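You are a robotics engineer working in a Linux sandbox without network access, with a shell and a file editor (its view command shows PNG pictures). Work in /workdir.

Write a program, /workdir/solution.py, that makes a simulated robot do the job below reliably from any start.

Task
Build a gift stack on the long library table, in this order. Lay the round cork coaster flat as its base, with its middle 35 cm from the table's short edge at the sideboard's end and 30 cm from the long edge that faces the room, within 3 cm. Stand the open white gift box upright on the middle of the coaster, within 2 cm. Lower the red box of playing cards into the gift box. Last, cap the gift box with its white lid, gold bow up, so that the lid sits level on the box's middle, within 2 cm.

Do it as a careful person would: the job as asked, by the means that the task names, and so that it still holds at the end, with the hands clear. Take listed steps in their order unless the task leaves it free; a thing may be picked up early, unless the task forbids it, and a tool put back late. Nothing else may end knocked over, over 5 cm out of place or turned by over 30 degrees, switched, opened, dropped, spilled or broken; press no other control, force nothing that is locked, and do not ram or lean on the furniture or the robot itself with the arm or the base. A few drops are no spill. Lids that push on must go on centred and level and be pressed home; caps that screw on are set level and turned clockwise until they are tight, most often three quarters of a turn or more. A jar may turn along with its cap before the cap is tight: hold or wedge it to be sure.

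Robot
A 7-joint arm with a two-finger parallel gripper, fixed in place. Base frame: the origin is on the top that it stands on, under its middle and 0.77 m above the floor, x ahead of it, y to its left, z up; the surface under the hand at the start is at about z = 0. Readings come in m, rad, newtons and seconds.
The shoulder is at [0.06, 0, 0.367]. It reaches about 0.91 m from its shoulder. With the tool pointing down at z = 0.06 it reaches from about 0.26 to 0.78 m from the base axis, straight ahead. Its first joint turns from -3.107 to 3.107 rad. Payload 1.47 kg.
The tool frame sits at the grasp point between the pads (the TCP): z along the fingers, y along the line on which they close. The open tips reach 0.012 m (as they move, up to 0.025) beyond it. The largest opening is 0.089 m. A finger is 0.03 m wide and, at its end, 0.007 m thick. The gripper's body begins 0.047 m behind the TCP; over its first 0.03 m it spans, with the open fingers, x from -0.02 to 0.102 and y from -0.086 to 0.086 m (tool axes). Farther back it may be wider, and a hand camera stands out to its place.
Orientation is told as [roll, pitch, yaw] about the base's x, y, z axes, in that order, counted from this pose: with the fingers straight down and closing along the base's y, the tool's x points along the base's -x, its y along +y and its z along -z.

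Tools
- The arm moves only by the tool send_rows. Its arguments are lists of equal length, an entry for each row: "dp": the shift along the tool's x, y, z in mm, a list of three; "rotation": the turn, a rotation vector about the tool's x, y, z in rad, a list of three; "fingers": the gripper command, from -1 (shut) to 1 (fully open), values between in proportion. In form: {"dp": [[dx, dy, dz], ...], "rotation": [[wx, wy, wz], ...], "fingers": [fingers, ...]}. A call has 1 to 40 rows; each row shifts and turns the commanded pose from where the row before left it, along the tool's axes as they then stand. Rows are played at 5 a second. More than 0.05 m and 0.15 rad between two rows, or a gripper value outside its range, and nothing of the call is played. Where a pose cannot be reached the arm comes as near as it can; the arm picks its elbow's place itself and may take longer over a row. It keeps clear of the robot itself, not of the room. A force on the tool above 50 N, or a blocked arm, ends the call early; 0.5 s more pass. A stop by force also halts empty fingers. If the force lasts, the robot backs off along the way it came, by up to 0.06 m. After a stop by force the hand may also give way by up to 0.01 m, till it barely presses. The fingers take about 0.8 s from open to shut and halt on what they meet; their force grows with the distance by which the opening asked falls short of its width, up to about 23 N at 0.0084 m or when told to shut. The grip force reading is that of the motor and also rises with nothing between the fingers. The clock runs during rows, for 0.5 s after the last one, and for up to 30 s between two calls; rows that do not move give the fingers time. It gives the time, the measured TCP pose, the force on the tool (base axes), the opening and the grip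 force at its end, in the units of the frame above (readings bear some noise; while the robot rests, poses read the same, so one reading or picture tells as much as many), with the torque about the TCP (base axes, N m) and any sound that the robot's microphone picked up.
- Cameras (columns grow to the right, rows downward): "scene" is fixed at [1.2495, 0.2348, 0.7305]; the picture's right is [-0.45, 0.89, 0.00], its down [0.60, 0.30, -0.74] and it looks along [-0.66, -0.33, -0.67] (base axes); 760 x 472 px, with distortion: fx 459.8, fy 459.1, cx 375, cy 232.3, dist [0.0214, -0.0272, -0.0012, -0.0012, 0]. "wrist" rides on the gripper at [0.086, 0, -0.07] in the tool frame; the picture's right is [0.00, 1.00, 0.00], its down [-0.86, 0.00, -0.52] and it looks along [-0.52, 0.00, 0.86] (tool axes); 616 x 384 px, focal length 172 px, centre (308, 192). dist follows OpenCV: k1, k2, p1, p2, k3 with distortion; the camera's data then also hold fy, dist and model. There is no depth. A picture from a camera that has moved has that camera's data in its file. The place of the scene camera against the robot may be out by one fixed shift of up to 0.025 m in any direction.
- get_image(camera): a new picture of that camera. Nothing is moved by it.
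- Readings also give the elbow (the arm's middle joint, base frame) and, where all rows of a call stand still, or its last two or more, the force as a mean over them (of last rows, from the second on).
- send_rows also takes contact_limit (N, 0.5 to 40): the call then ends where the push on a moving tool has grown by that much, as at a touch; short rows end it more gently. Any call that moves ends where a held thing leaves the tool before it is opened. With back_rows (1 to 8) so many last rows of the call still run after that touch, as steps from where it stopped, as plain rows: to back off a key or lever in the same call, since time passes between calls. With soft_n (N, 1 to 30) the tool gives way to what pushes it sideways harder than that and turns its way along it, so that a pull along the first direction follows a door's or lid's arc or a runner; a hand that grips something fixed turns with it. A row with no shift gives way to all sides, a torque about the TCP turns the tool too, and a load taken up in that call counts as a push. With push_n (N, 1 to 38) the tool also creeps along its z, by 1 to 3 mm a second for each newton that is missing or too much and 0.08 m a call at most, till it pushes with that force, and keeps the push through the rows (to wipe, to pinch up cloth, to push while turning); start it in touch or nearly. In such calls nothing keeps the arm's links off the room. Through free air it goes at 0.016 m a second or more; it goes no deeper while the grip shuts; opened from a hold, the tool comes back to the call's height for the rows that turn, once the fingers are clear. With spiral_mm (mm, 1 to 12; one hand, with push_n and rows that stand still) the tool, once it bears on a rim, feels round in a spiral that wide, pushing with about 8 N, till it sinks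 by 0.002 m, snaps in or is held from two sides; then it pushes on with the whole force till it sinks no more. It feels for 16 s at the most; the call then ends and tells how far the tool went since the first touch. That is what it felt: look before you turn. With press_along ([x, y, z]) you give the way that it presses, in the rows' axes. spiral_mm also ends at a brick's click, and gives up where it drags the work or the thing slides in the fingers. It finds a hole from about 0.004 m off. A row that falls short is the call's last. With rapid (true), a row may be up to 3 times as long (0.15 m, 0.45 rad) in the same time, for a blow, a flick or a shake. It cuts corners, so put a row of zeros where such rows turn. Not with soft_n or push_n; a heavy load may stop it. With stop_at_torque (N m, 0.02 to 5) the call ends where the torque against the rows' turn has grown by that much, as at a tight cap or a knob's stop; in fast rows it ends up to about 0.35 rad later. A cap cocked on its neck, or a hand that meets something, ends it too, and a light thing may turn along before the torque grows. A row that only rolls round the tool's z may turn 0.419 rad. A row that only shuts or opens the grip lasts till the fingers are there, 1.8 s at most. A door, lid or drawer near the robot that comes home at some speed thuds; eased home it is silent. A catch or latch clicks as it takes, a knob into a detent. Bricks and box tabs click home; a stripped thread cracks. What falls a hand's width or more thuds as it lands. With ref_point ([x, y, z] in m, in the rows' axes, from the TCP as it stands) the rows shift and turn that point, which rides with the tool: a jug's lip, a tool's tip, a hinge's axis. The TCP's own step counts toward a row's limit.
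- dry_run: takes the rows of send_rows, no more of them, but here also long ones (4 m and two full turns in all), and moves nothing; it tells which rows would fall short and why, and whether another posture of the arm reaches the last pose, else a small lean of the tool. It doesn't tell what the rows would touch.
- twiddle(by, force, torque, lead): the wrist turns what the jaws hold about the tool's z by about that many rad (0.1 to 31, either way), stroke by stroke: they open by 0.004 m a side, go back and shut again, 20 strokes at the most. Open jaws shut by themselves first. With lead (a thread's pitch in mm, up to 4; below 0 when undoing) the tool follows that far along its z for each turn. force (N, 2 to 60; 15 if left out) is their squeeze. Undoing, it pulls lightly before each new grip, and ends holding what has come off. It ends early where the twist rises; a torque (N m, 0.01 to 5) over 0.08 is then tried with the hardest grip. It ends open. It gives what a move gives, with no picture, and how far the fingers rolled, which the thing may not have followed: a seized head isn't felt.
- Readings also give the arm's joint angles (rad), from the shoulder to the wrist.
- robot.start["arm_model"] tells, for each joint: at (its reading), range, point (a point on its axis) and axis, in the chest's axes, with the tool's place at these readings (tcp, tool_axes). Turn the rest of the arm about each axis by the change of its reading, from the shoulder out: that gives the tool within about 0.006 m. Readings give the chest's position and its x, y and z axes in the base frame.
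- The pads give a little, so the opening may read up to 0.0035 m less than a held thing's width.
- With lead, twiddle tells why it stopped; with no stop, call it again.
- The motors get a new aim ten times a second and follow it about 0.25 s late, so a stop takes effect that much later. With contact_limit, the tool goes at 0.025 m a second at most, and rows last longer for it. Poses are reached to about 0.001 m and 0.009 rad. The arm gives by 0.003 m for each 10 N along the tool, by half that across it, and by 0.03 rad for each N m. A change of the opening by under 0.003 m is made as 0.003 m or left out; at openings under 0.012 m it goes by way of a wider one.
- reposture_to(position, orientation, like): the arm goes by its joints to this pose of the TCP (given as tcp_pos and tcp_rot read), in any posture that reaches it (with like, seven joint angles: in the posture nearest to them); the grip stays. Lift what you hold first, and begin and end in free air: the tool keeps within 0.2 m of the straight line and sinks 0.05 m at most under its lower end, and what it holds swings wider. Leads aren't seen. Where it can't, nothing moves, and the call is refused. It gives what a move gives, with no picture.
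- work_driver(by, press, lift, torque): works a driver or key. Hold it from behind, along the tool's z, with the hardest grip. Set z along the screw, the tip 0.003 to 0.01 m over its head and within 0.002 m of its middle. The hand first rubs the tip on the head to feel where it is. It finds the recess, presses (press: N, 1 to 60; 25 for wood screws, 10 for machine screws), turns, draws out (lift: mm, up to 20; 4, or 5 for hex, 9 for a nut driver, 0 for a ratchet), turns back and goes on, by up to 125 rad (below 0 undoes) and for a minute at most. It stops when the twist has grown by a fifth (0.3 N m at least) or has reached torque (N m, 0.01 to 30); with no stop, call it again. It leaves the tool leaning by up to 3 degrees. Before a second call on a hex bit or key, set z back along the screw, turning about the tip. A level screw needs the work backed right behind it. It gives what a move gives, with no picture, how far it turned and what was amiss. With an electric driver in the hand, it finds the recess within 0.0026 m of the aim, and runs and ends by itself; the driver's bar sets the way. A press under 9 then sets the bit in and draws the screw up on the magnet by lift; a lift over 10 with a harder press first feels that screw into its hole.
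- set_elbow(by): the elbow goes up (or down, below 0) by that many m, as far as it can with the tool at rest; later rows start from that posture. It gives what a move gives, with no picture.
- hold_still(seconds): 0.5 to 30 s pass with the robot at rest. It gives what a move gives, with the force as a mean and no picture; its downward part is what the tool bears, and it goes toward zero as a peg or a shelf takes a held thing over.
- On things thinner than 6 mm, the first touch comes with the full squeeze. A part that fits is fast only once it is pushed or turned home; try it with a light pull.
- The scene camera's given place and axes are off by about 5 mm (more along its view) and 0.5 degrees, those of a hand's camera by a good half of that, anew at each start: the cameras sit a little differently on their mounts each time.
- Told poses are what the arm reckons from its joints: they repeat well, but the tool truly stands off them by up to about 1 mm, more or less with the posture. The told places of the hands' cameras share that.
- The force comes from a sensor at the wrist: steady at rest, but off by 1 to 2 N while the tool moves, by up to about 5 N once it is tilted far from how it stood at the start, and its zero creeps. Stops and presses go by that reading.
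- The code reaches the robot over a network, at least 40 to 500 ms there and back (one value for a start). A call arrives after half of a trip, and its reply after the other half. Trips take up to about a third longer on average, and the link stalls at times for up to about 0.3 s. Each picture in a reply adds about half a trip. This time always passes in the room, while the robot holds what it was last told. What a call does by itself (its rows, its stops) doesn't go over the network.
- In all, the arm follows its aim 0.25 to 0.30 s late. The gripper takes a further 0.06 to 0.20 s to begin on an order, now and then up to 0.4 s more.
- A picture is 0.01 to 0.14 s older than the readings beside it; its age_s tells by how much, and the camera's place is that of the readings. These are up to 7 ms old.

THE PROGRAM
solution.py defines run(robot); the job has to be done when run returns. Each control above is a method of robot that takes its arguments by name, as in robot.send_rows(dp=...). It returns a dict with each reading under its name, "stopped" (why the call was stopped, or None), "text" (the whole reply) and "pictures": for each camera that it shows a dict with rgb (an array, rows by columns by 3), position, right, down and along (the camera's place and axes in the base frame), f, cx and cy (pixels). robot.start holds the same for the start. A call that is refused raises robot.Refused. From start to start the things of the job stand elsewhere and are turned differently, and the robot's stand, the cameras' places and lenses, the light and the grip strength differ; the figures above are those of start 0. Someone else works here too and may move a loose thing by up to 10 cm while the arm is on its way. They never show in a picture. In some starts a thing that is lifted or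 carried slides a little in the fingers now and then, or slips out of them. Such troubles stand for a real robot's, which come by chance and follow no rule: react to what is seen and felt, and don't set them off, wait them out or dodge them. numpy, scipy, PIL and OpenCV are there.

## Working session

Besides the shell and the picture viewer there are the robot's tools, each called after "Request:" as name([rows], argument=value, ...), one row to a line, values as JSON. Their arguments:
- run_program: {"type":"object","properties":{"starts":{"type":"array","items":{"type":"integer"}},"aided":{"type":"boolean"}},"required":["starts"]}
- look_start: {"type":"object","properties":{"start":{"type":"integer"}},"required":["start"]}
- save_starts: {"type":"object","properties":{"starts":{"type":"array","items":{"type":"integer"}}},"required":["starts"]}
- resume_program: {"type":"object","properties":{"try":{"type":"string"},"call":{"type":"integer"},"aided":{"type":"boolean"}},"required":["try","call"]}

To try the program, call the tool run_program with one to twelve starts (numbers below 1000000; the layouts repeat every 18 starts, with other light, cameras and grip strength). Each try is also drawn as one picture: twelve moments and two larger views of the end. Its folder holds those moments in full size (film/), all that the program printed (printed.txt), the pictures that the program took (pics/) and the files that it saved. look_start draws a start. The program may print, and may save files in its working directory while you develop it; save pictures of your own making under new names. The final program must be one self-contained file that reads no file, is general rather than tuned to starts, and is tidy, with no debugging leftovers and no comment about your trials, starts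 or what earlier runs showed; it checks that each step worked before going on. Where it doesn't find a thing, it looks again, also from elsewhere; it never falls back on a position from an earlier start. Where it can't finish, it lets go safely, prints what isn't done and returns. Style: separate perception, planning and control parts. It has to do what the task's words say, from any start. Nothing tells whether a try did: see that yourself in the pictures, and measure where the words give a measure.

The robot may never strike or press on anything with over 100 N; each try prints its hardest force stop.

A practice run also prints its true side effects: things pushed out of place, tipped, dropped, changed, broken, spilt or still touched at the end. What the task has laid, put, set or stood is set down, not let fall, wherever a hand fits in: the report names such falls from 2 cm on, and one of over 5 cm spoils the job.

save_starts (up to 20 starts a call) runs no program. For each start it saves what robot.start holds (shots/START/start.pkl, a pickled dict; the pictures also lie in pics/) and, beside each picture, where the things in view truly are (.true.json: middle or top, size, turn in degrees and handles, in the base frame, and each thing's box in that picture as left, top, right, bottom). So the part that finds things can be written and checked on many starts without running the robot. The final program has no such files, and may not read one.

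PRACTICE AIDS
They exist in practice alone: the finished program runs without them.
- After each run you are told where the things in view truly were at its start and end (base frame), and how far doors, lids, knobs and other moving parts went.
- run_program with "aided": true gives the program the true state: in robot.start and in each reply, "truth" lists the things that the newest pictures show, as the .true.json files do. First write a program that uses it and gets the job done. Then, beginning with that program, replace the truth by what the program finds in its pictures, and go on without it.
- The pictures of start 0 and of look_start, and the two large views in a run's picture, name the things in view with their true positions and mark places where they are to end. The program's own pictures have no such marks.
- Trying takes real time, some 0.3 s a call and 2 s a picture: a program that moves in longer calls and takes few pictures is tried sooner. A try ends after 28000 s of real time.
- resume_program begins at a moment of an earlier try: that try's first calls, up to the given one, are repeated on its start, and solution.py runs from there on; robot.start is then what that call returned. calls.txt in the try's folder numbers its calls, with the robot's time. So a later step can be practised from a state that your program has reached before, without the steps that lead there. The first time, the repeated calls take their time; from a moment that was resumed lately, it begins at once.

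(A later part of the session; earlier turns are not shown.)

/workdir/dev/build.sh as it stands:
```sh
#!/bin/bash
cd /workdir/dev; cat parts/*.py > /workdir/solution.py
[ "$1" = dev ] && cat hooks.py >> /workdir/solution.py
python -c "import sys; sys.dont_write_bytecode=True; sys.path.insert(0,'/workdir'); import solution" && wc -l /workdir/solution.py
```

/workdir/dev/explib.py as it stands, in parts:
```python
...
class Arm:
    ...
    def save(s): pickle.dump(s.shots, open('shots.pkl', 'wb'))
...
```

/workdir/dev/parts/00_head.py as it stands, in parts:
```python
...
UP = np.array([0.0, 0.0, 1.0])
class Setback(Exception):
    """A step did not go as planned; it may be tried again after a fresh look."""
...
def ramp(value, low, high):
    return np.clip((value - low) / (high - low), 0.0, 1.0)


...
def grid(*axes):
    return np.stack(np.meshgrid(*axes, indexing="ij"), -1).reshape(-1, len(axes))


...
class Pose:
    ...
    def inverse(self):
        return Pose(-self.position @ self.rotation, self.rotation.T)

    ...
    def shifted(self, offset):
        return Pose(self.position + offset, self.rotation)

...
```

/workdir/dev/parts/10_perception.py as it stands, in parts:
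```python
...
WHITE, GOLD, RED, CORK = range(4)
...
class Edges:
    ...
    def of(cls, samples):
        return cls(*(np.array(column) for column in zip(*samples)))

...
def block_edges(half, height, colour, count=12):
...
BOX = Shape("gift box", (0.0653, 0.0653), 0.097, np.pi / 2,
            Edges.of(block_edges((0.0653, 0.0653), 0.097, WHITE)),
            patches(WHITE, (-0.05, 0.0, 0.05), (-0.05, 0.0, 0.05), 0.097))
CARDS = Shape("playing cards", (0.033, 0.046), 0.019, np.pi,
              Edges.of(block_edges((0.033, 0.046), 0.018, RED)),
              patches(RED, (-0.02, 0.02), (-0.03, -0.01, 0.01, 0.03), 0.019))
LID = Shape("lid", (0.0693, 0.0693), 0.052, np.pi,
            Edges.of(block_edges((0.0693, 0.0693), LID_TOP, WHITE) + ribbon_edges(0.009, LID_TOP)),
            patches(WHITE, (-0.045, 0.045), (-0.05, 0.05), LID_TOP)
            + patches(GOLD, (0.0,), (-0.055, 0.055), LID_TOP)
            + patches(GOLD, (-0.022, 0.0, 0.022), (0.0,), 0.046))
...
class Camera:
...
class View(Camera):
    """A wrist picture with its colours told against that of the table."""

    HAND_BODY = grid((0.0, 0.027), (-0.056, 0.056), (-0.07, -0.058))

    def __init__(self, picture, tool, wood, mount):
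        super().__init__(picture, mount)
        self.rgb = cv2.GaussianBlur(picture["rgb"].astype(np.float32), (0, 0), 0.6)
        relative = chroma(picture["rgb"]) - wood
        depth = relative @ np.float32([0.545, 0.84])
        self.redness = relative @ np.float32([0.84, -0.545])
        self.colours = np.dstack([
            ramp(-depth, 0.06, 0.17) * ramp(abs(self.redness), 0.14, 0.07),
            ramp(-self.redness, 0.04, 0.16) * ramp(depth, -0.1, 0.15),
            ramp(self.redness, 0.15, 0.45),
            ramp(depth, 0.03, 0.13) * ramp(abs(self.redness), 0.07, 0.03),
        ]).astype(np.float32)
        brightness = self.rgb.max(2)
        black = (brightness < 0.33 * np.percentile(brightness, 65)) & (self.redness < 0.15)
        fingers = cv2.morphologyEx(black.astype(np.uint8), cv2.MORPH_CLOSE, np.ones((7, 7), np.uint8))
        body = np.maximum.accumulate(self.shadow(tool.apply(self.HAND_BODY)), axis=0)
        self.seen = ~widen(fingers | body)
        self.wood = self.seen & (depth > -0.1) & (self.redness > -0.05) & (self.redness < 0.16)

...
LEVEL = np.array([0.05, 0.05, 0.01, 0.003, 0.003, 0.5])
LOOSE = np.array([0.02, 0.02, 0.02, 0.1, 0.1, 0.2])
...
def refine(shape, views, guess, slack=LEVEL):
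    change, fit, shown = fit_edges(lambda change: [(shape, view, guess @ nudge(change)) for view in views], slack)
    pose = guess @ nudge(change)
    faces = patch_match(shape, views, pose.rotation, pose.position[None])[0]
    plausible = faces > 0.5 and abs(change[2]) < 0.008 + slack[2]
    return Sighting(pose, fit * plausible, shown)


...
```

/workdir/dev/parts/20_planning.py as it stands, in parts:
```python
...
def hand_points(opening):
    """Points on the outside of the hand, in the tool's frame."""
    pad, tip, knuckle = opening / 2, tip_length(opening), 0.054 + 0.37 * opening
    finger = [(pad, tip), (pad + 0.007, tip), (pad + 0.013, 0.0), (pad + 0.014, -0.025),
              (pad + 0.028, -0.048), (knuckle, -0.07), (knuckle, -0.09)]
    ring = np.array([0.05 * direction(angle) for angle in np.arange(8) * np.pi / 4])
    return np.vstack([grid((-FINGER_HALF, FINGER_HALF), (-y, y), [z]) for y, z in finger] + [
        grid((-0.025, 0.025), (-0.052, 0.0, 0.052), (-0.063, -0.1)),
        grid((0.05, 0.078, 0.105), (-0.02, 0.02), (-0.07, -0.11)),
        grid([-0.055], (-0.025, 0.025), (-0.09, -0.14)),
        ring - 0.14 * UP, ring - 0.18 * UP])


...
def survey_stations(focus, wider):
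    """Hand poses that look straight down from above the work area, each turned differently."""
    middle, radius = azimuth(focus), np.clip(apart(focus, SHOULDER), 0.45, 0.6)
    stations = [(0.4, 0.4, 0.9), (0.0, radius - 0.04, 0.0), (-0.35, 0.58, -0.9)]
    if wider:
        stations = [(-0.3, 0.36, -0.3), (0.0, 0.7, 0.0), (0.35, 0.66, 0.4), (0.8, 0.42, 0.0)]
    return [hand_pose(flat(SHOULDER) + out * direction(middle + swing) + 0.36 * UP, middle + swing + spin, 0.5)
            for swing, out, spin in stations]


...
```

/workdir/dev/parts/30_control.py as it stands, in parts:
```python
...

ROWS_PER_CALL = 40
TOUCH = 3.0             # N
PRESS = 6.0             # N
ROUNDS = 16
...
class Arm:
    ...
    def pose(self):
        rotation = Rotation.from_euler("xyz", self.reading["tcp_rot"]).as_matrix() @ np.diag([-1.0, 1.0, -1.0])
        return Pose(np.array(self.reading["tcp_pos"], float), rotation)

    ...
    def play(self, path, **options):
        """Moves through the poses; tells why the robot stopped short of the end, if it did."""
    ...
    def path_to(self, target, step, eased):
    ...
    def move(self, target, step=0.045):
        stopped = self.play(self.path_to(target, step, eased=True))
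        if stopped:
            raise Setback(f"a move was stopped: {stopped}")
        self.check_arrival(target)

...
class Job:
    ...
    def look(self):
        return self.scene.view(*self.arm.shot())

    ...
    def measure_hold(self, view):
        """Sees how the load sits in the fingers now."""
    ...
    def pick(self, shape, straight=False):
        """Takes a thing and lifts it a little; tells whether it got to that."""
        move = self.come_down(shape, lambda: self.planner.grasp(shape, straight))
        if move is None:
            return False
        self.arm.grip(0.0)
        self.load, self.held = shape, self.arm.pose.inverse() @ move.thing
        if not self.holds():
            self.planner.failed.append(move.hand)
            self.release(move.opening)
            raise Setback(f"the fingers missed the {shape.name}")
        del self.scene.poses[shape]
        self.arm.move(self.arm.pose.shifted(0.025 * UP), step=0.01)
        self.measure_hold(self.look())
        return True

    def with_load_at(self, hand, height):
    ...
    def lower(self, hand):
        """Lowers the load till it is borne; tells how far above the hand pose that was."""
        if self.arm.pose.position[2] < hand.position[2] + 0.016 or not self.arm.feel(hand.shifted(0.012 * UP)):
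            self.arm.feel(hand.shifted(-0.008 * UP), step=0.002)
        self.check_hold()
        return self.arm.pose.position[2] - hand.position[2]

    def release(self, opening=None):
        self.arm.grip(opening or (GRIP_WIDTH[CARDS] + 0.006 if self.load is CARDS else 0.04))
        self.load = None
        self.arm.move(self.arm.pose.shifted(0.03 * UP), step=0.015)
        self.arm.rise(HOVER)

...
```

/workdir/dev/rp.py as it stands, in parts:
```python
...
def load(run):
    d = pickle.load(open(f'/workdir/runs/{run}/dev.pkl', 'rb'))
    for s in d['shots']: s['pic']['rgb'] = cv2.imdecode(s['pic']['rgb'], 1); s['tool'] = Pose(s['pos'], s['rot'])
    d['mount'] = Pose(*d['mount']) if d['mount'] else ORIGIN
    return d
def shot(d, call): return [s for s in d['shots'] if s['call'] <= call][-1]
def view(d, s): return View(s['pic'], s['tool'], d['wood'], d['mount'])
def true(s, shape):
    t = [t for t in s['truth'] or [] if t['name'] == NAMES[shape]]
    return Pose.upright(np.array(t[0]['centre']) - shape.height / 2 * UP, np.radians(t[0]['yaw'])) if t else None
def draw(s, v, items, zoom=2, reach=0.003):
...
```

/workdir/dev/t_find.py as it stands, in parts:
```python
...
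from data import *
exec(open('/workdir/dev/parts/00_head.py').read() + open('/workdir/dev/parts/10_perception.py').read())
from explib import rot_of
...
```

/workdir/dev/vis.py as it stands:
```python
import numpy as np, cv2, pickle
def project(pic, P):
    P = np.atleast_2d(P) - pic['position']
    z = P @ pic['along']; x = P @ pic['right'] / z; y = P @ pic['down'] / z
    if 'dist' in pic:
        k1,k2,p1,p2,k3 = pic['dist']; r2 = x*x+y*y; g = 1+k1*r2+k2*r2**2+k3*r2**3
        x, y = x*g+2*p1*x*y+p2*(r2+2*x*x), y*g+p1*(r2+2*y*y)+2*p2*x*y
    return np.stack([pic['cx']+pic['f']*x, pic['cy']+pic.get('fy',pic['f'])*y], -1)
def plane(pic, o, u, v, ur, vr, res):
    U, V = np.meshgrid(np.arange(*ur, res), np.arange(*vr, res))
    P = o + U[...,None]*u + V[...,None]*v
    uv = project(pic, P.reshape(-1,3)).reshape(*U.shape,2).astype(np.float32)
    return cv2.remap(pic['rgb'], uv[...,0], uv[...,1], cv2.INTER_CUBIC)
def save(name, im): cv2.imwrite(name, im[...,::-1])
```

View /tmp/a.png

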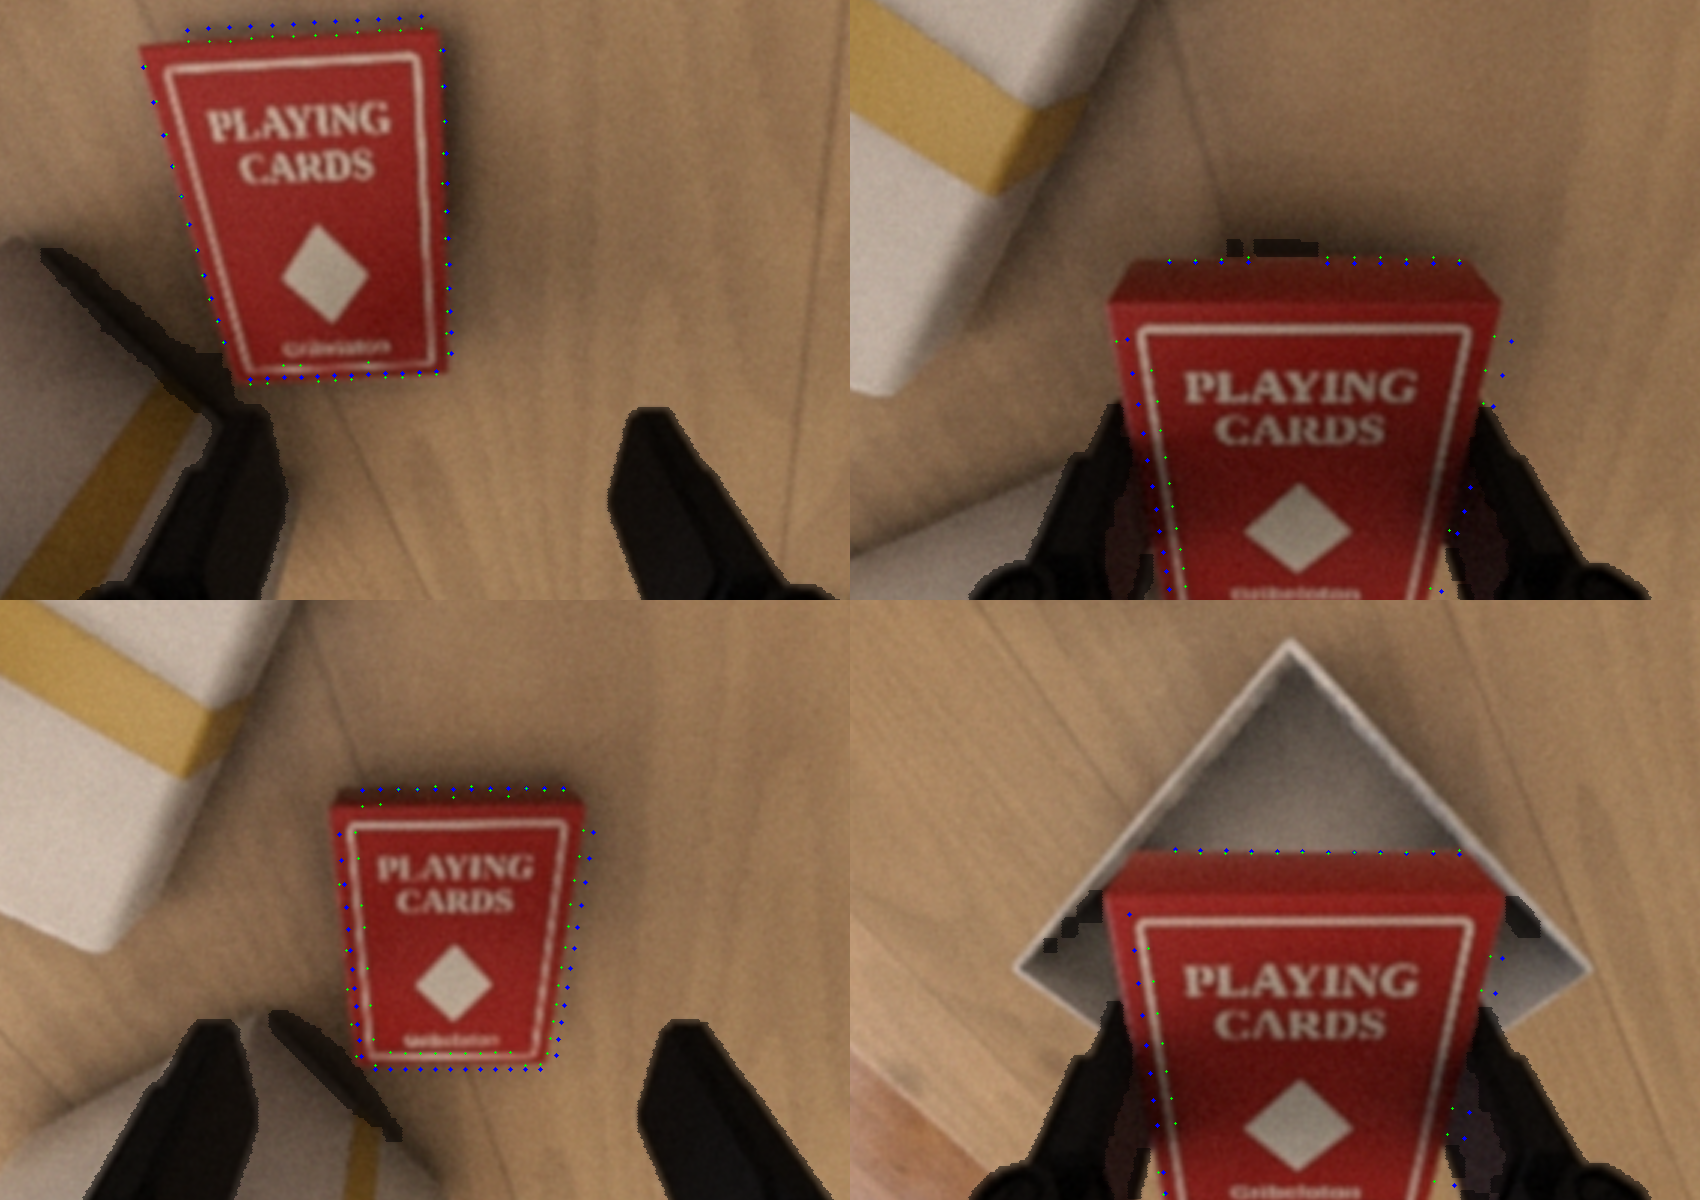

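View /tmp/b.png

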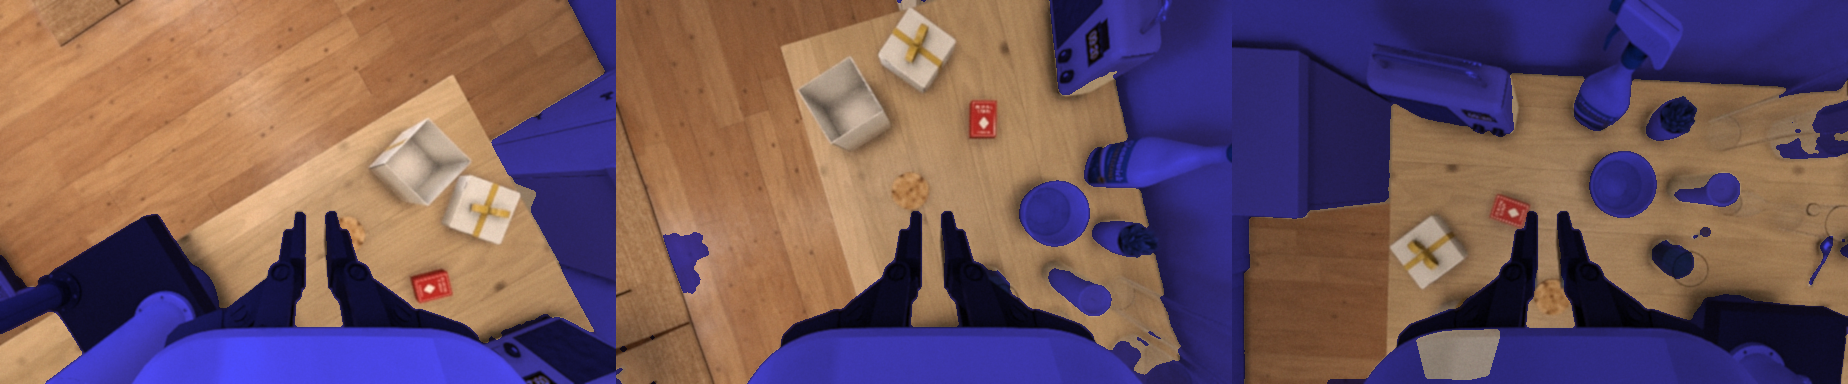

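```bash
cd /workdir/dev; python - <<'E'
s = open('parts/10_perception.py').read()
s = s.replace('''            ramp(self.redness, 0.15, 0.45),
''', '''            cv2.morphologyEx(ramp(self.redness, 0.15, 0.45), cv2.MORPH_CLOSE, np.ones((7, 7), np.uint8)),
''')
s = s.replace("Edges.of(block_edges((0.033, 0.046), 0.018, RED))", "Edges.of(block_edges((0.033, 0.046), 0.0185, RED, count=20))")
open('parts/10_perception.py', 'w').write(s)
s = open('parts/20_planning.py').read()
s = s.replace("stations = [(0.4, 0.4, 0.9), (0.0, radius - 0.04, 0.0), (-0.35, 0.58, -0.9)]", "stations = [(0.5, 0.42, -1.3), (-0.45, 0.54, 1.3), (0.0, radius - 0.04, 0.0)]")
open('parts/20_planning.py', 'w').write(s)
E
cat > /tmp/a.py <<'E'
import sys; sys.path.insert(0,'/workdir/dev')
from rp import *
d = load('010_start20'); ims=[]
rel = np.array([(s['tool'].inverse() @ Camera(s['pic']).pose).position for s in d['shots']])*1000
print(np.round(rel - np.median(rel,0), 1).T, np.median(rel,0))
for c in (62, 64, 75, 80, 94, 97, 99, 104, 110, 112, 114):
    s = shot(d, c); v = view(d, s); T = true(s, CARDS)
    g = refine(CARDS, [v], T, LOOSE if c in (80,104,110,112,114) else LEVEL)
    print(c, (g.pose.position - T.position)*1000, np.degrees(g.pose.tilt).round(1), [t['tilt'] for t in s['truth'] if t['name']=='pack of cards'], round(g.fit,2), round(g.shown,2))
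    if c in (80, 114): ims.append(draw(s, v, [(CARDS, g.pose)], 1))
for c in (45, 135, 153, 159):
    s = shot(d, c); v = view(d, s); sh = BOX if c < 50 else LID
    g = refine(sh, [v], true(s, sh), LOOSE); print(c, g.fit, g.shown)
    ims.append(draw(s, v, [(sh, g.pose)], 1))
save('/tmp/a.png', np.vstack([np.hstack(ims[:3]), np.hstack(ims[3:])]))
E
python /tmp/a.py
```

```text
[[ 0.3  0.4 -0.  -0.3 -0.4  0.2  0.1 -0.6 -0.7 -0.5  0.6  0.2 -0.2  0.1  0.3  0.3  0.   0.5 -0.1 -0.6  0.  -0.5  0.5 -0.2 -0.6  0.  -0.2 -0.1  0.2  0.2 -0.2  0.1 -0.  -0.4 -0.3  0.   0.  -0.3 -0.3
  -0.2  0.5  0.2 -0.3 -0.3 -0.   0.   0.4  0.2 -0.3  0.  -0.2 -0.1  0.6  0.6  0.6  0.1 -0.3]
 [ 0.2  0.1  0.   0.3  0.4  0.5  0.  -0.1  0.   0.   0.6 -0.  -0.2 -0.1  0.   0.1  0.2  0.9 -0.3 -0.   0.2 -0.2  0.5 -0.  -0.1 -0.5 -0.1  0.2  0.5  0.1  0.6 -0.5 -0.  -0.3 -0.1  0.3 -0.1 -0.5 -0.2
  -0.   0.3 -0.4  0.3  0.2 -0.4  0.1  0.7 -0.5 -0.  -0.1 -0.5 -0.3  0.1  0.2  0.5 -0.2 -0.1]
 [ 0.6  0.  -0.6 -0.1 -0.   0.4  0.  -0.5 -0.5  0.4  0.4  0.1 -0.1 -0.2  0.1  0.1  0.   0.6  0.1 -0.3 -0.5  0.1  1.  -0.3 -0.4  0.2 -0.3  0.2  0.2 -0.  -0.2 -0.  -0.6 -0.1 -0.5 -0.2  0.   0.   0.
  -0.   0.1  0.2 -0.7 -0.2 -0.2  0.   0.3  0.  -0.4 -0.4 -0.  -0.3  0.2  0.2  0.6  0.  -0.2]] [ 86.6  -0.4 -70.5]
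62 [ 0.   2.3 -3.7] 0.0 [0] 0.88 1.0
64 [-2.3  1.3 -1.8] 0.0 [0] 0.97 0.97
75 [ 0.3  2.7 -4.2] 0.0 [0] 0.97 0.99
80 [ 0.7  2.2 -1.8] 0.8 [0] 0.74 0.78
94 [-0.   2.2 -3.3] 0.0 [0] 0.86 1.0
97 [-0.5  3.6 -9.8] 0.0 [0] 0.92 1.0
99 [ 0.3  2.  -3.3] 0.0 [0] 0.89 1.0
104 [ 1.   1.8 -2.2] 0.5 [0] 0.64 0.72
110 [ 2.6  1.6 -1.5] 9.8 [11] 0.91 0.84
112 [ 1.2  2.7 -2.6] 3.5 [4] 0.86 0.93
114 [ 2.5  2.5 -1.3] 6.0 [6] 0.98 0.81
45 0.64 0.8333333333333334
135 0.8448275862068966 0.8055555555555556
153 0.7758620689655172 0.8055555555555556
159 0.8947368421052632 0.7916666666666666
```

View /tmp/a.png

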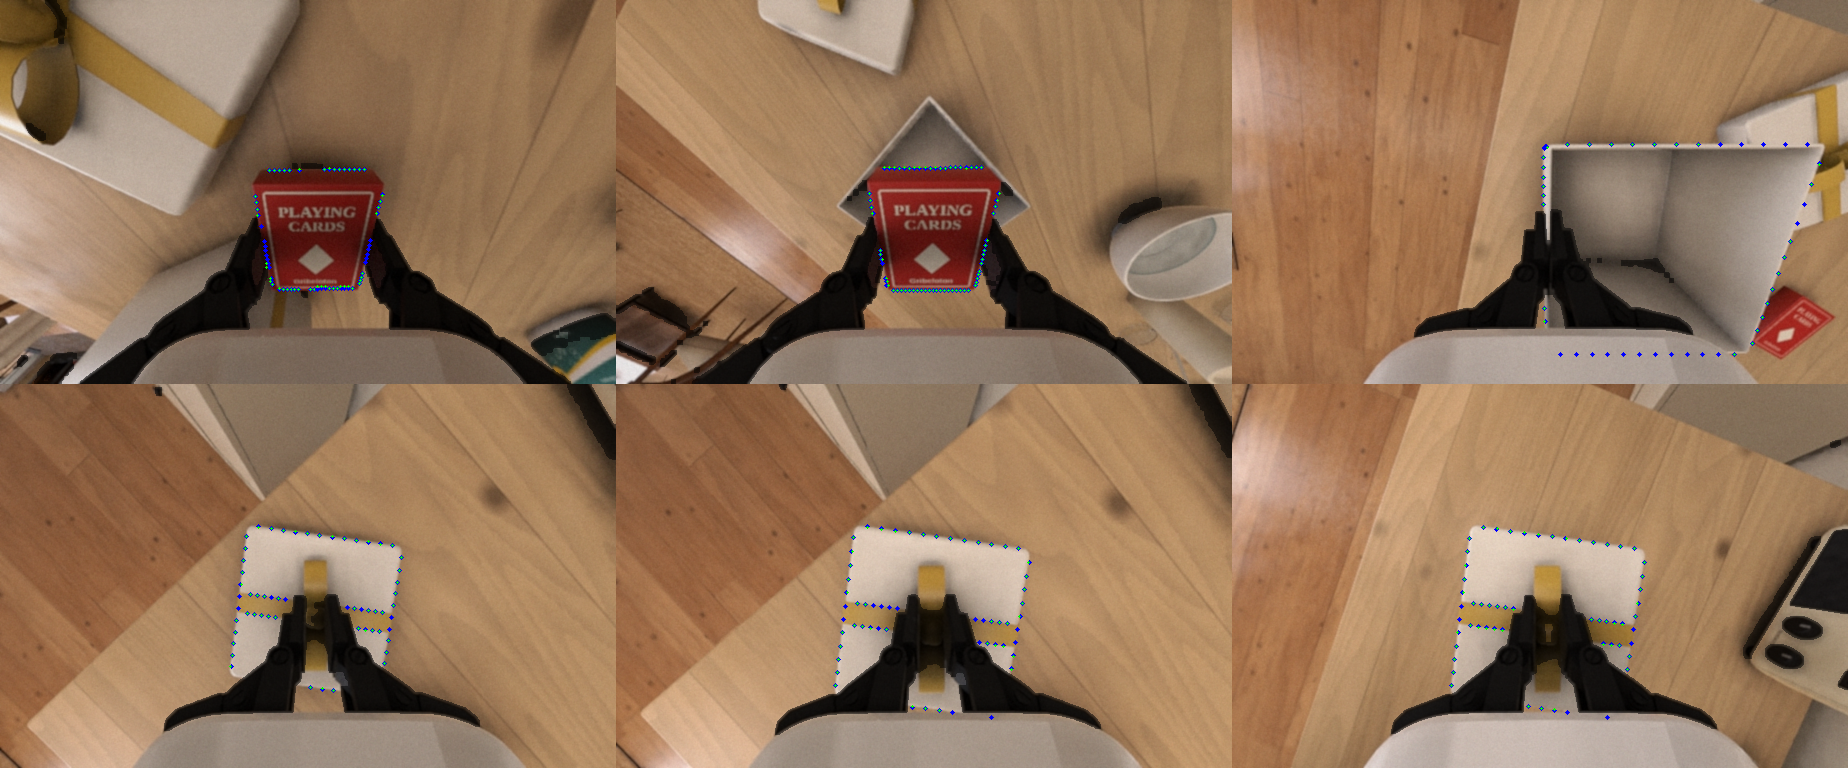

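```bash
cd /workdir/dev; python - <<'E'
s = open('parts/10_perception.py').read()
s = s.replace("HAND_BODY = grid((0.0, 0.027), (-0.056, 0.056), (-0.07, -0.058))", "HAND_BODY = grid((0.0, 0.025), (-0.058, 0.058), (-0.06, -0.046))")
open('parts/10_perception.py', 'w').write(s)
s = open('parts/20_planning.py').read()
s = s.replace("(-0.052, 0.0, 0.052), (-0.063, -0.1))", "(-0.052, 0.0, 0.052), (-0.05, -0.1))")
open('parts/20_planning.py', 'w').write(s)
s = open('parts/30_control.py').read()
s = s.replace("stopped = self.play(self.path_to(target, step, eased=True))", "stopped = self.play(self.path_to(target, step, eased=True) + [target] * SETTLING_ROWS)")
s = s.replace("ROWS_PER_CALL = 40\n", "ROWS_PER_CALL = 40\nSETTLING_ROWS = 2\n")
s = s.replace('''        self.arm.move(self.arm.pose.shifted(0.025 * UP), step=0.01)
        self.measure_hold(self.look())
        return True
''', '''        gripped = self.held
        self.arm.move(self.arm.pose.shifted(0.025 * UP), step=0.01)
        self.measure_hold(self.look())
        if self.held.position[2] - gripped.position[2] > 0.008:
            self.lower(move.thing @ self.held.inverse())
            self.release()
            raise Setback(f"the {shape.name} slid down in the fingers")
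        return True
''')
open('parts/30_control.py', 'w').write(s)
E
./build.sh dev
```

```text
1268 /workdir/solution.py
```

Request:
run_program(starts=[25,19,24], aided=true)

```text
start 25: the program ran to its end; ended at 428 s after 154 calls; force stops 0; side effects: none; picture: runs/011_start25/film.png
truly, at the start (base frame, m): coaster middle [0.445, 0.015, 0.003], turned -1.0 degrees; left part of the library table top [0.67, -0.25, 0.0], turned 0.0 degrees; gift box middle [0.79, -0.021, 0.049], turned -170.0 degrees; pack of cards middle [0.609, -0.426, 0.01], turned -30.0 degrees; box lid middle [0.853, -0.291, 0.026], turned 127.0 degrees; pillar candle middle [0.17, -0.39, 0.06], turned 180.0 degrees; water bowl middle [0.35, -0.39, 0.034], turned 180.0 degrees; spray bottle trigger middle [0.452, -0.588, 0.225], turned to -0.0 degrees (shut 0.0, open 20.0); jar candle middle [0.2, -0.21, 0.045], turned 180.0 degrees; spray bottle middle [0.42, -0.57, 0.135], turned 150.0 degrees; succulent middle [0.24, -0.55, 0.053], turned 180.0 degrees; bud vase middle [0.04, -0.36, 0.075], turned 180.0 degrees; door key middle [0.1, -0.27, 0.001], turned 30.0 degrees; glass vase middle [0.07, -0.54, 0.11], turned 180.0 degrees
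truly, at the end (base frame, m): left part of the library table top [0.67, -0.25, 0.0], turned 0.0 degrees; gift box middle [0.597, -0.154, 0.055], turned 166.0 degrees; box lid middle [0.597, -0.154, 0.103], turned 166.0 degrees; spray bottle trigger middle [0.452, -0.588, 0.225], turned to -0.0 degrees (shut 0.0, open 20.0); water bowl middle [0.35, -0.39, 0.034], turned 180.0 degrees; spray bottle middle [0.42, -0.57, 0.135], turned 150.0 degrees; jar candle middle [0.2, -0.21, 0.045], turned 180.0 degrees; radio tuning knob middle [0.648, -0.497, 0.056], turned to 0.0 degrees (shut 0.0, open 270.0); pillar candle middle [0.17, -0.39, 0.06], turned 180.0 degrees; radio volume knob middle [0.694, -0.504, 0.056], turned to 0.0 degrees (shut 0.0, open 270.0)
truly, parts that move: spray bottle trigger turns from 0 (shut) to 20 (open) degrees: -0 at the start, -0 to -0 on the way, -0 at the end; radio tuning knob turns from 0 (shut) to 270 (open) degrees: 0 at the start, 0 to 0 on the way, 0 at the end; radio volume knob turns from 0 (shut) to 270 (open) degrees: 0 at the start, 0 to 0 on the way, 0 at the end
 aim.
[357s #131]   stop  z 0.3585 F [-0.2, -0.1, -0.9] M [0.03, -0.07, 0.01] gap 0.0141 ['out of reach, approached as far as the arm can: row 14 (row 14: joint 6, 7 at its end (1 is at the shoulder); short by 0.017 m and 0.07 rad)']
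Setback: the arm fell short of its aim.
[366s #134]   stop  z 0.3594 F [-0.2, -0.4, -0.8] M [0.06, -0.08, 0.03] gap 0.0141 ['out of reach, approached as far as the arm can: row 14 (row 14: joint 6, 7 at its end (1 is at the shoulder); short by 0.017 m and 0.07 rad)']
Setback: the arm fell short of its aim.
[375s #137]   stop  z 0.3591 F [-0.6, -0.4, -1.1] M [0.07, -0.16, 0.02] gap 0.0141 ['out of reach, approached as far as the arm can: row 14 (row 14: joint 6, 7 at its end (1 is at the shoulder); short by 0.017 m and 0.07 rad)']
Setback: the arm fell short of its aim.
[384s #140]   stop  z 0.3584 F [-0.2, -0.4, -0.8] M [0.06, -0.08, 0.03] gap 0.0141 ['out of reach, approached as far as the arm can: row 14 (row 14: joint 6, 7 at its end (1 is at the shoulder); short by 0.017 m and 0.07 rad)']
Setback: the arm fell short of its aim.
[393s #143]   stop  z 0.3593 F [-0.3, -0.4, -0.7] M [0.06, -0.1, 0.03] gap 0.0141 ['out of reach, approached as far as the arm can: row 14 (row 14: joint 6, 7 at its end (1 is at the shoulder); short by 0.017 m and 0.07 rad)']
Setback: the arm fell short of its aim.
[402s #146]   stop  z 0.3589 F [-0.5, -0.6, -0.8] M [0.07, -0.12, 0.04] gap 0.0141 ['out of reach, approached as far as the arm can: row 14 (row 14: joint 6, 7 at its end (1 is at the shoulder); short by 0.016 m and 0.052 rad)']
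Setback: the arm fell short of its aim.
[411s #149]   stop  z 0.3591 F [-0.1, -0.9, -1.0] M [0.12, -0.08, 0.06] gap 0.0141 ['out of reach, approached as far as the arm can: row 14 (row 14: joint 6, 7 at its end (1 is at the shoulder); short by 0.017 m and 0.07 rad)']
Setback: the arm fell short of its aim.
[419s #152]   stop  z 0.3595 F [0.2, -0.6, -0.7] M [0.09, -0.02, 0.05] gap 0.0141 ['out of reach, approached as far as the arm can: row 14 (row 14: joint 6, 7 at its end (1 is at the shoulder); short by 0.017 m and 0.07 rad)']
Setback: the arm fell short of its aim.
[428s #155]   stop  z 0.3591 F [0.0, -0.8, -1.0] M [0.1, -0.07, 0.05] gap 0.0141 ['out of reach, approached as far as the arm can: row 14 (row 14: joint 6, 7 at its end (1 is at the shoulder); short by 0.017 m and 0.052 rad)']
Setback: the arm fell short of its aim.
Not done: the lid is not on the gift box.
cpu 27 clock 428.1 mount [ 0.8 -2.4 -1. ]

start 19: the program ran to its end; ended at 460 s after 196 calls; force stops 0; side effects: none; picture: runs/011_start19/film.png
truly, at the start (base frame, m): coaster middle [0.373, 0.057, 0.003], turned -177.0 degrees; left part of the library table top [0.62, -0.25, 0.0], turned 0.0 degrees; gift box middle [0.716, 0.069, 0.049], turned -59.0 degrees; pack of cards middle [0.433, -0.353, 0.01], turned 19.0 degrees; box lid middle [0.736, -0.325, 0.026], turned 163.0 degrees
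truly, at the end (base frame, m): left part of the library table top [0.62, -0.25, 0.0], turned 0.0 degrees; gift box middle [0.544, -0.146, 0.055], turned -105.0 degrees; box lid middle [0.543, -0.146, 0.103], turned 165.0 degrees; spray bottle trigger middle [0.402, -0.588, 0.225], turned to -0.0 degrees (shut 0.0, open 20.0); water bowl middle [0.298, -0.39, 0.034], turned 179.0 degrees; radio tuning knob middle [0.598, -0.497, 0.056], turned to 0.0 degrees (shut 0.0, open 270.0); spray bottle middle [0.37, -0.57, 0.135], turned 150.0 degrees; radio volume knob middle [0.644, -0.504, 0.056], turned to 0.0 degrees (shut 0.0, open 270.0)
truly, parts that move: spray bottle trigger turns from 0 (shut) to 20 (open) degrees: -0 at the start, -0 to -0 on the way, -0 at the end; radio tuning knob turns from 0 (shut) to 270 (open) degrees: 0 at the start, 0 to 0 on the way, 0 at the end; radio volume knob turns from 0 (shut) to 270 (open) degrees: 0 at the start, 0 to 0 on the way, 0 at the end
p 0.018 []
[398s #177]   stop  z 0.3595 F [-1.1, -1.0, -0.5] M [0.13, -0.17, 0.05] gap 0.014 ['out of reach, approached as far as the arm can: row 14 (row 14: joint 6, 7 at its end (1 is at the shoulder); short by 0.016 m and 0.052 rad)']
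Setback: the arm fell short of its aim.
[406s #180]   stop  z 0.3591 F [-1.2, -0.8, -0.1] M [0.1, -0.17, 0.04] gap 0.014 ['out of reach, approached as far as the arm can: row 14 (row 14: joint 6, 7 at its end (1 is at the shoulder); short by 0.016 m and 0.052 rad)']
Setback: the arm fell short of its aim.
[414s #183]   stop  z 0.3579 F [-0.9, -0.3, -0.5] M [0.05, -0.16, 0.02] gap 0.014 ['out of reach, approached as far as the arm can: row 14 (row 14: joint 6, 7 at its end (1 is at the shoulder); short by 0.017 m and 0.052 rad)']
Setback: the arm fell short of its aim.
[421s #186]   stop  z 0.3574 F [-0.9, -1.7, -1.0] M [0.21, -0.16, 0.09] gap 0.014 ['out of reach, approached as far as the arm can: row 14 (row 14: joint 6, 7 at its end (1 is at the shoulder); short by 0.017 m and 0.07 rad)']
Setback: the arm fell short of its aim.
[429s #189]   stop  z 0.3584 F [-0.8, -0.5, -0.1] M [0.07, -0.11, 0.02] gap 0.014 ['out of reach, approached as far as the arm can: row 14 (row 14: joint 6, 7 at its end (1 is at the shoulder); short by 0.016 m and 0.052 rad)']
Setback: the arm fell short of its aim.
[437s #192]   stop  z 0.3592 F [-1.2, -0.8, -0.2] M [0.1, -0.18, 0.05] gap 0.014 ['out of reach, approached as far as the arm can: row 14 (row 14: joint 6, 7 at its end (1 is at the shoulder); short by 0.017 m and 0.07 rad)']
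Setback: the arm fell short of its aim.
[444s #195]   stop  z 0.3600 F [-1.2, -0.6, -0.2] M [0.07, -0.16, 0.02] gap 0.014 ['out of reach, approached as far as the arm can: row 14 (row 14: joint 6, 7 at its end (1 is at the shoulder); short by 0.017 m and 0.07 rad)']
Setback: the arm fell short of its aim.
[452s #198]   stop  z 0.3587 F [-1.2, -0.3, 0.1] M [0.03, -0.15, 0.01] gap 0.014 ['out of reach, approached as far as the arm can: row 14 (row 14: joint 6, 7 at its end (1 is at the shoulder); short by 0.017 m and 0.07 rad)']
Setback: the arm fell short of its aim.
[460s #201]   stop  z 0.3577 F [-0.9, -0.9, -0.3] M [0.12, -0.14, 0.05] gap 0.014 ['out of reach, approached as far as the arm can: row 14 (row 14: joint 6, 7 at its end (1 is at the shoulder); short by 0.017 m and 0.052 rad)']
Setback: the arm fell short of its aim.
Not done: the lid is not on the gift box.
cpu 37 clock 459.8 mount [-2.   1.2 -0.6]

start 24: the program ran to its end; ended at 338 s after 124 calls; force stops 0; side effects: none; picture: runs/011_start24/film.png
truly, at the start (base frame, m): coaster middle [0.735, 0.094, 0.003], turned -137.0 degrees; left part of the library table top [0.67, -0.2, 0.0], turned 0.0 degrees; gift box middle [0.797, -0.125, 0.049], turned -98.0 degrees; pack of cards middle [0.477, -0.191, 0.01], turned -3.0 degrees; box lid middle [0.724, -0.361, 0.026], turned -88.0 degrees
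truly, at the end (base frame, m): left part of the library table top [0.67, -0.2, 0.0], turned 0.0 degrees; gift box middle [0.603, -0.09, 0.055], turned -121.0 degrees; box lid middle [0.603, -0.09, 0.103], turned -31.0 degrees
truly, parts that move: spray bottle trigger turns from 0 (shut) to 20 (open) degrees: -0 at the start, -0 to -0 on the way, -0 at the end; radio tuning knob turns from 0 (shut) to 270 (open) degrees: 0 at the start, 0 to 0 on the way, 0 at the end; radio volume knob turns from 0 (shut) to 270 (open) degrees: 0 at the start, 0 to 0 on the way, 0 at the end
 #64]  hold playing cards err [-0.  -2.  -2.3] 0.1d tilt 0.7/0 in hand [ 0.8  1.7 31.3] gap 0.066
[197s #67]   stop stopped in row 8: the force on the tool changed by as much as was aske z 0.0397 F [0.1, -0.2, 0.2] M [0.0, 0.05, 0.02] gap 0.066 []
[197s #67]  lowered playing cards above -1.0
[218s #76] SURVEY gift box err [0.9 0.  0.7] 0.1d tilt 0.0/0 | lid err [ 1.5  0.  -0.1] 0.3d tilt 0.1/0 | coaster err [ 1.2 -0.8  0.1] 0.0d tilt 0.0/0 | inside True goal [ 0.1 -0.5  0. ] shots 24
[218s #76]  plan grasp lid cost 0.43 at [ 725.5 -361.    60.8] twist -0.89 lean 0.50 open 46 blocker None askew 0.00
[226s #78]  follow lid err [ 0.  -1.2  0.5] 0.3d tilt 0.1/0 
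[232s #80]  follow lid err [-0.1 -1.4  0.2] 0.4d tilt 0.1/0 
[242s #85]  hold lid err [-1.1 -1.7  0.6] 0.2d tilt 0.7/0 in hand [-30.1   0.6  53.9] gap 0.018
[245s #86]   stop stopped in row 7: the held thing left the tool; the commanded pose is  z 0.1878 F [0.4, -0.2, -0.1] M [0.02, 0.05, -0.02] gap 0.0 []
Setback: a move was stopped: stopped in row 7: the held thing left the tool; the commanded pose is now the measured one.
[265s #94] SURVEY gift box err [0.8 0.1 0.4] -0.1d tilt 0.1/0 | lid err [1.1 0.2 0.8] 0.3d tilt 0.0/0 | coaster err [ 1.2 -0.8  0.1] 0.0d tilt 0.0/0 | inside True goal [ 0.1 -0.5  0. ] shots 30
[265s #94]  plan grasp lid cost 0.68 at [ 733.1 -374.8   61.5] twist -0.97 lean 0.65 open 46 blocker None askew 0.00
[273s #96]  follow lid err [ 0.  -1.3  0. ] 0.4d tilt 0.0/0 
[279s #98]  follow lid err [-0.1 -1.2  0.2] 0.2d tilt 0.0/0 
[289s #103]  hold lid err [-0.6 -1.3 -0.2] -0.0d tilt 0.2/0 in hand [-36.7   0.5  48.3] gap 0.018
[297s #106]  follow gift box err [ 0.6 -1.7  0.1] -0.0d tilt 0.1/0 
[303s #109]  hold lid err [ 1.4 -2.  -0. ] -0.3d tilt 4.2/4 in hand [-35.    0.2  51.5] gap 0.018
[306s #111]  hold lid err [ 1.2 -2.2 -0.5] 0.0d tilt 0.5/1 in hand [-35.3   0.2  51.5] gap 0.018
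[314s #114]   stop stopped in row 11: the force on the tool changed by as much as was ask z 0.1387 F [0.7, 0.1, 1.2] M [-0.03, 0.02, -0.02] gap 0.018 []
[314s #114]  lowered lid above -1.2
[316s #115]   stop stopped in row 3: the force on the tool changed by as much as was aske z 0.1383 F [0.8, 0.0, 0.4] M [-0.08, 0.01, 0.01] gap 0.018 []
[337s #124] SURVEY gift box err [ 0.6 -1.7  0.1] -0.0d tilt 0.1/0 | coaster err [ 1.2 -0.8  0.1] 0.0d tilt 0.0/0 | lid err [ 1.2 -0.6 -0.1] -0.2d tilt 1.6/0 | inside True goal [ 0.1 -0.5  0. ] shots 39
The gift stack is built.
cpu 26 clock 336.8 mount [ 0.8  1.9 -4.6]
```

```bash
cd /workdir; python - <<'E'
import pickle, numpy as np
st = pickle.load(open('shots/0/start.pkl','rb'))
am = st['arm_model']
print(am)
E
grep -v "fell short\|out of reach" runs/011_start25/printed.txt | cut -c1-230; head -c 1500 runs/011_start25/calls.txt
```

```text
{'at': [-0.78383, -0.21694, 0.12235, 2.11935, 0.02845, 1.23779, 2.4679], 'range': [[-3.05433, 3.05433], [-2.02458, 2.05949], [-3.05433, 3.05433], [-0.05236, 3.15905], [-3.05433, 3.05433], [-1.65806, 3.10669], [-3.05433, 3.05433]], 'point': [[0.06, 0.0, 0.0], [0.06, 0.0, 0.0], [0.0153, 0.0445, 0.2862], [0.0559, 0.0131, 0.2974], [0.3301, -0.2028, 0.2586], [0.3301, -0.2028, 0.2586], [0.3895, -0.2502, 0.1616]], 'axis': [[0.0, 0.0, 1.0], [0.706, 0.7082, 0.0], [-0.1524, 0.1519, 0.9766], [0.6163, 0.7871, -0.0263], [0.7388, -0.5894, -0.3269], [0.6238, 0.7816, 0.0007], [0.0004, 0.0006, -1.0]], 'slides': [False, False, False, False, False, False, False], 'tcp': [0.3896, -0.2501, 0.0118], 'tool_axes': [[-1.0, -0.0002, -0.0004], [-0.0002, 1.0, 0.0006], [0.0004, 0.0006, -1.0]]}
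[16s #6] SURVEY gift box err [ 2.5 -0.7 -0.3] -0.3d tilt 0.0/0 | lid err [ 0.1 -2.1  0.1] -1.0d tilt 0.0/0 | playing cards err [-1.3 -0.7 -0.3] -0.6d tilt 0.0/0 | coaster err [ 1.1  1.9 -1.3] 0.0d tilt 0.0/0 | inside False goal [-
[16s #6]  plan push cost 0.17 at [399.3  70.   24.5] twist -1.05 lean 0.00 open 55 blocker None to [ 559.7 -111.9   24.5]
[28s #8]  follow coaster err [0.5 1.1 0. ] 0.0d tilt 0.0/0 
[36s #10]  follow coaster err [0.5 1.  0.9] 0.0d tilt 0.0/0 
[44s #14]   stop stopped in row 15: the force on the tool changed by as much as was ask z 0.0277 F [0.2, -0.5, 0.3] M [0.05, 0.0, -0.01] gap 0.0543 []
[84s #25] SURVEY gift box err [ 2.  -0.8  0.2] -0.4d tilt 0.0/0 | lid err [ 1.4 -2.7 -1.1] -0.8d tilt 0.0/0 | playing cards err [-1.1 -1.3 -0.6] -0.6d tilt 0.0/0 | coaster err [1.6 1.5 1. ] 0.0d tilt 0.0/0 | inside False goal [-2.
[84s #25]  plan push cost 0.11 at [475.   -9.4  24.5] twist -0.85 lean 0.00 open 55 blocker None to [ 560.7 -111.1   24.5]
[92s #27]  follow coaster err [0.9 1.  0.3] 0.0d tilt 0.0/0 
[99s #29]  follow coaster err [0.6 0.7 0.7] 0.0d tilt 0.0/0 
[128s #40] SURVEY gift box err [ 2.  -1.1  0.1] -0.5d tilt 0.0/0 | lid err [ 1.4 -3.1 -1.1] -0.9d tilt 0.0/0 | playing cards err [-1.5 -1.4  0.2] -0.7d tilt 0.0/0 | coaster err [-0.1  0.2  2. ] 0.0d tilt 0.0/0 | inside False goal 
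[128s #40]  plan grasp gift box cost 0.01 at [781.4  40.8  89.6] twist 0.11 lean 0.30 open 40 blocker None askew 0.00
[128s #40]  plan onto coaster cost 0.00 at [612.5 -92.2  95. ] twist -0.10 lean 0.30 open 40 blocker None
[128s #40]  plan grasp gift box cost 0.01 at [781.4  40.8  89.6] twist 0.11 lean 0.30 open 40 blocker None askew 0.00
[137s #42]  follow gift box err [-0.7  1.   0.6] -0.4d tilt 0.0/0 
[142s #44]  follow gift box err [-1.4  1.7 -0.5] -0.7d tilt 0.0/0 
[145s #45]  plan grasp gift box cost 0.00 at [708.4  20.8  89. ] twist 0.11 lean 0.30 open 40 blocker None askew 0.00
[147s #47]  follow gift box err [-0.5  1.5  0.3] -0.6d tilt 0.0/0 
[152s #49]  follow gift box err [-0.7  1.5 -0.1] -0.7d tilt 0.1/0 
[161s #54]  hold gift box err [-1.3  0.5  0.9] -0.3d tilt 0.2/0 in hand [-25.9  62.6  85.6] gap 0.0027
[161s #54]  plan onto coaster cost 0.00 at [612.1 -93.3  95.4] twist -0.09 lean 0.29 open 40 blocker None
[166s #57]  hold gift box err [0.2 1.5 0.5] -0.5d tilt 0.3/0 in hand [-25.8  62.5  86. ] gap 0.0027
[173s #60]   stop stopped in row 8: the force on the tool changed by as much as was aske z 0.0958 F [0.1, -1.1, -0.5] M [0.11, -0.1, 0.05] gap 0.0027 []
[173s #60]  lowered gift box above 0.0
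[193s #69] SURVEY gift box err [ 0.9 -0.1  0.8] -0.1d tilt 0.0/0 | lid err [-0.5  0.3  6. ] -0.7d tilt 0.0/0 | playing cards err [-1.   0.2  3.1] -0.7d tilt 0.0/0 | coaster err [-0.1  0.2  2. ] 0.0d tilt 0.0/0 | inside False goal 
[193s #69]  plan grasp playing cards cost 3.83 at [ 608.  -425.8   29.6] twist 1.69 lean 0.00 open 89 blocker None askew 0.00
[203s #71]  follow playing cards err [-2.4 -1.5 -2.2] -0.7d tilt 0.0/0 
[210s #73]  follow playing cards err [-2.3 -1.2 -1.2] -0.5d tilt 0.0/0 
[220s #78]  hold playing cards err [-2.  -0.8 -0.1] -0.5d tilt 0.2/0 in hand [ 1.2 -1.6 25.8] gap 0.066
[231s #81]  follow gift box err [ 1.1 -0.1  0.4] 0.3d tilt 0.0/0 
[237s #84]  hold playing cards err [0.6 1.4 0.6] -0.7d tilt 0.3/0 in hand [ 1.9 -1.2 25.8] gap 0.066
[248s #87]   stop stopped in row 8: the force on the tool changed by as much as was aske z 0.0366 F [0.6, -0.6, 0.1] M [0.04, 0.07, 0.01] gap 0.066 []
[248s #87]  lowered playing cards above -0.1
[268s #96] SURVEY gift box err [1.1 0.1 1.1] -1.1d tilt 0.1/0 | lid err [ 3.  -2.9  0.1] -0.8d tilt 0.0/0 | coaster err [-0.1  0.2  2. ] 0.0d tilt 0.0/0 | inside True goal [-2.8 -4.5  0. ] shots 30
[268s #96]  plan grasp lid cost 3.05 at [ 836.5 -273.9   60. ] twist 0.14 lean 0.80 open 70 blocker None askew 0.60
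[276s #98]  follow lid err [ 0.6 -0.   3.7] -0.6d tilt 0.0/0 
[281s #100]  follow lid err [0.3 0.1 3.4] -0.6d tilt 0.0/0 
[291s #105]  hold lid err [ 0.6 -0.4  3.2] -0.5d tilt 0.1/0 in hand [-25.6  -1.1  65.8] gap 0.018
[298s #108]  follow gift box err [ 0.4 -0.1  1.4] -0.7d tilt 0.1/0 
[304s #111]  hold lid err [ 0.1 -0.7  3. ] -0.7d tilt 0.4/0 in hand [-25.2  -0.7  65.5] gap 0.018
[308s #113]   stop stopped in row 7: the force on the tool changed by as much as was aske z 0.1695 F [-0.5, -1.6, -2.3] M [0.14, -0.25, 0.18] gap 0.018 []
[313s #115]   stop stopped in row 9: the force on the tool changed by as much as was aske z 0.1428 F [-0.7, -1.7, -1.9] M [0.16, -0.3, 0.21] gap 0.018 []
[313s #115]  lowered lid above 0.3
[315s #116]   stop stopped in row 5: the force on the tool changed by as much as was aske z 0.1425 F [-0.8, -1.6, -1.1] M [0.13, -0.28, 0.18] gap 0.018 []
Not done: the lid is not on the gift box.
cpu 27 clock 428.1 mount [ 0.8 -2.4 -1. ]
1 6.0 s send_rows
2 6.4 s get_image
3 11.7 s send_rows
4 12.2 s get_image
5 15.7 s send_rows
6 16.2 s get_image
7 28.2 s send_rows
8 28.7 s get_image
9 35.5 s send_rows
10 35.9 s get_image
11 37.7 s send_rows
12 40.7 s send_rows
13 44.5 s send_rows
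14 53.6 s send_rows
15 62.5 s send_rows
16 65.5 s send_rows
17 67.3 s send_rows
18 70.4 s send_rows
19 73.6 s send_rows
20 74.1 s get_image
21 79.5 s send_rows
22 79.9 s get_image
23 83.5 s send_rows
24 83.9 s get_image
25 91.6 s send_rows
26 92.0 s get_image
27 98.8 s send_rows
28 99.2 s get_image
29 101.0 s send_rows
30 104.1 s send_rows
31 110.5 s send_rows
32 112.3 s send_rows
33 115.5 s send_rows
34 118.7 s send_rows
35 119.1 s get_image
36 124.5 s send_rows
37 124.9 s get_image
38 128.4 s send_rows
39 128.8 s get_image
40 137.3 s send_rows
41 137.8 s get_image
42 142.1 s send_rows
43 142.6 s get_image
44 145.1 s send_rows
45 147.1 s send_rows
46 147.5 s get_image
47 151.7 s send_rows
48 152.1 s get_image
49 153.9 s send_rows
50 157.1 s send_rows
51 159.1 s send_rows
52 161.2 s send_rows
53 161.6 s get_image
54 163.4 s send_rows
55 166.4 s send_rows
56 166.8 s get_image
57 168.7 s send_rows
58 170.4 s send_rows
59 173.0 s send_rows
60 174.7 s send_rows
61 176.9 s send_rows
62 179.2 s send_rows
63 182.6 s send_rows
64 183.0 s get_image
65 189.2 s send_rows
66 189.7 s get_image
67 193.3 s send_rows
68 193.8 s get_image
69 202.8 s send_rows
70 203.2 s get_image
71 209.6 s send_rows
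72 210.1 s get_image
73 211.9 s send_rows
74 215
```

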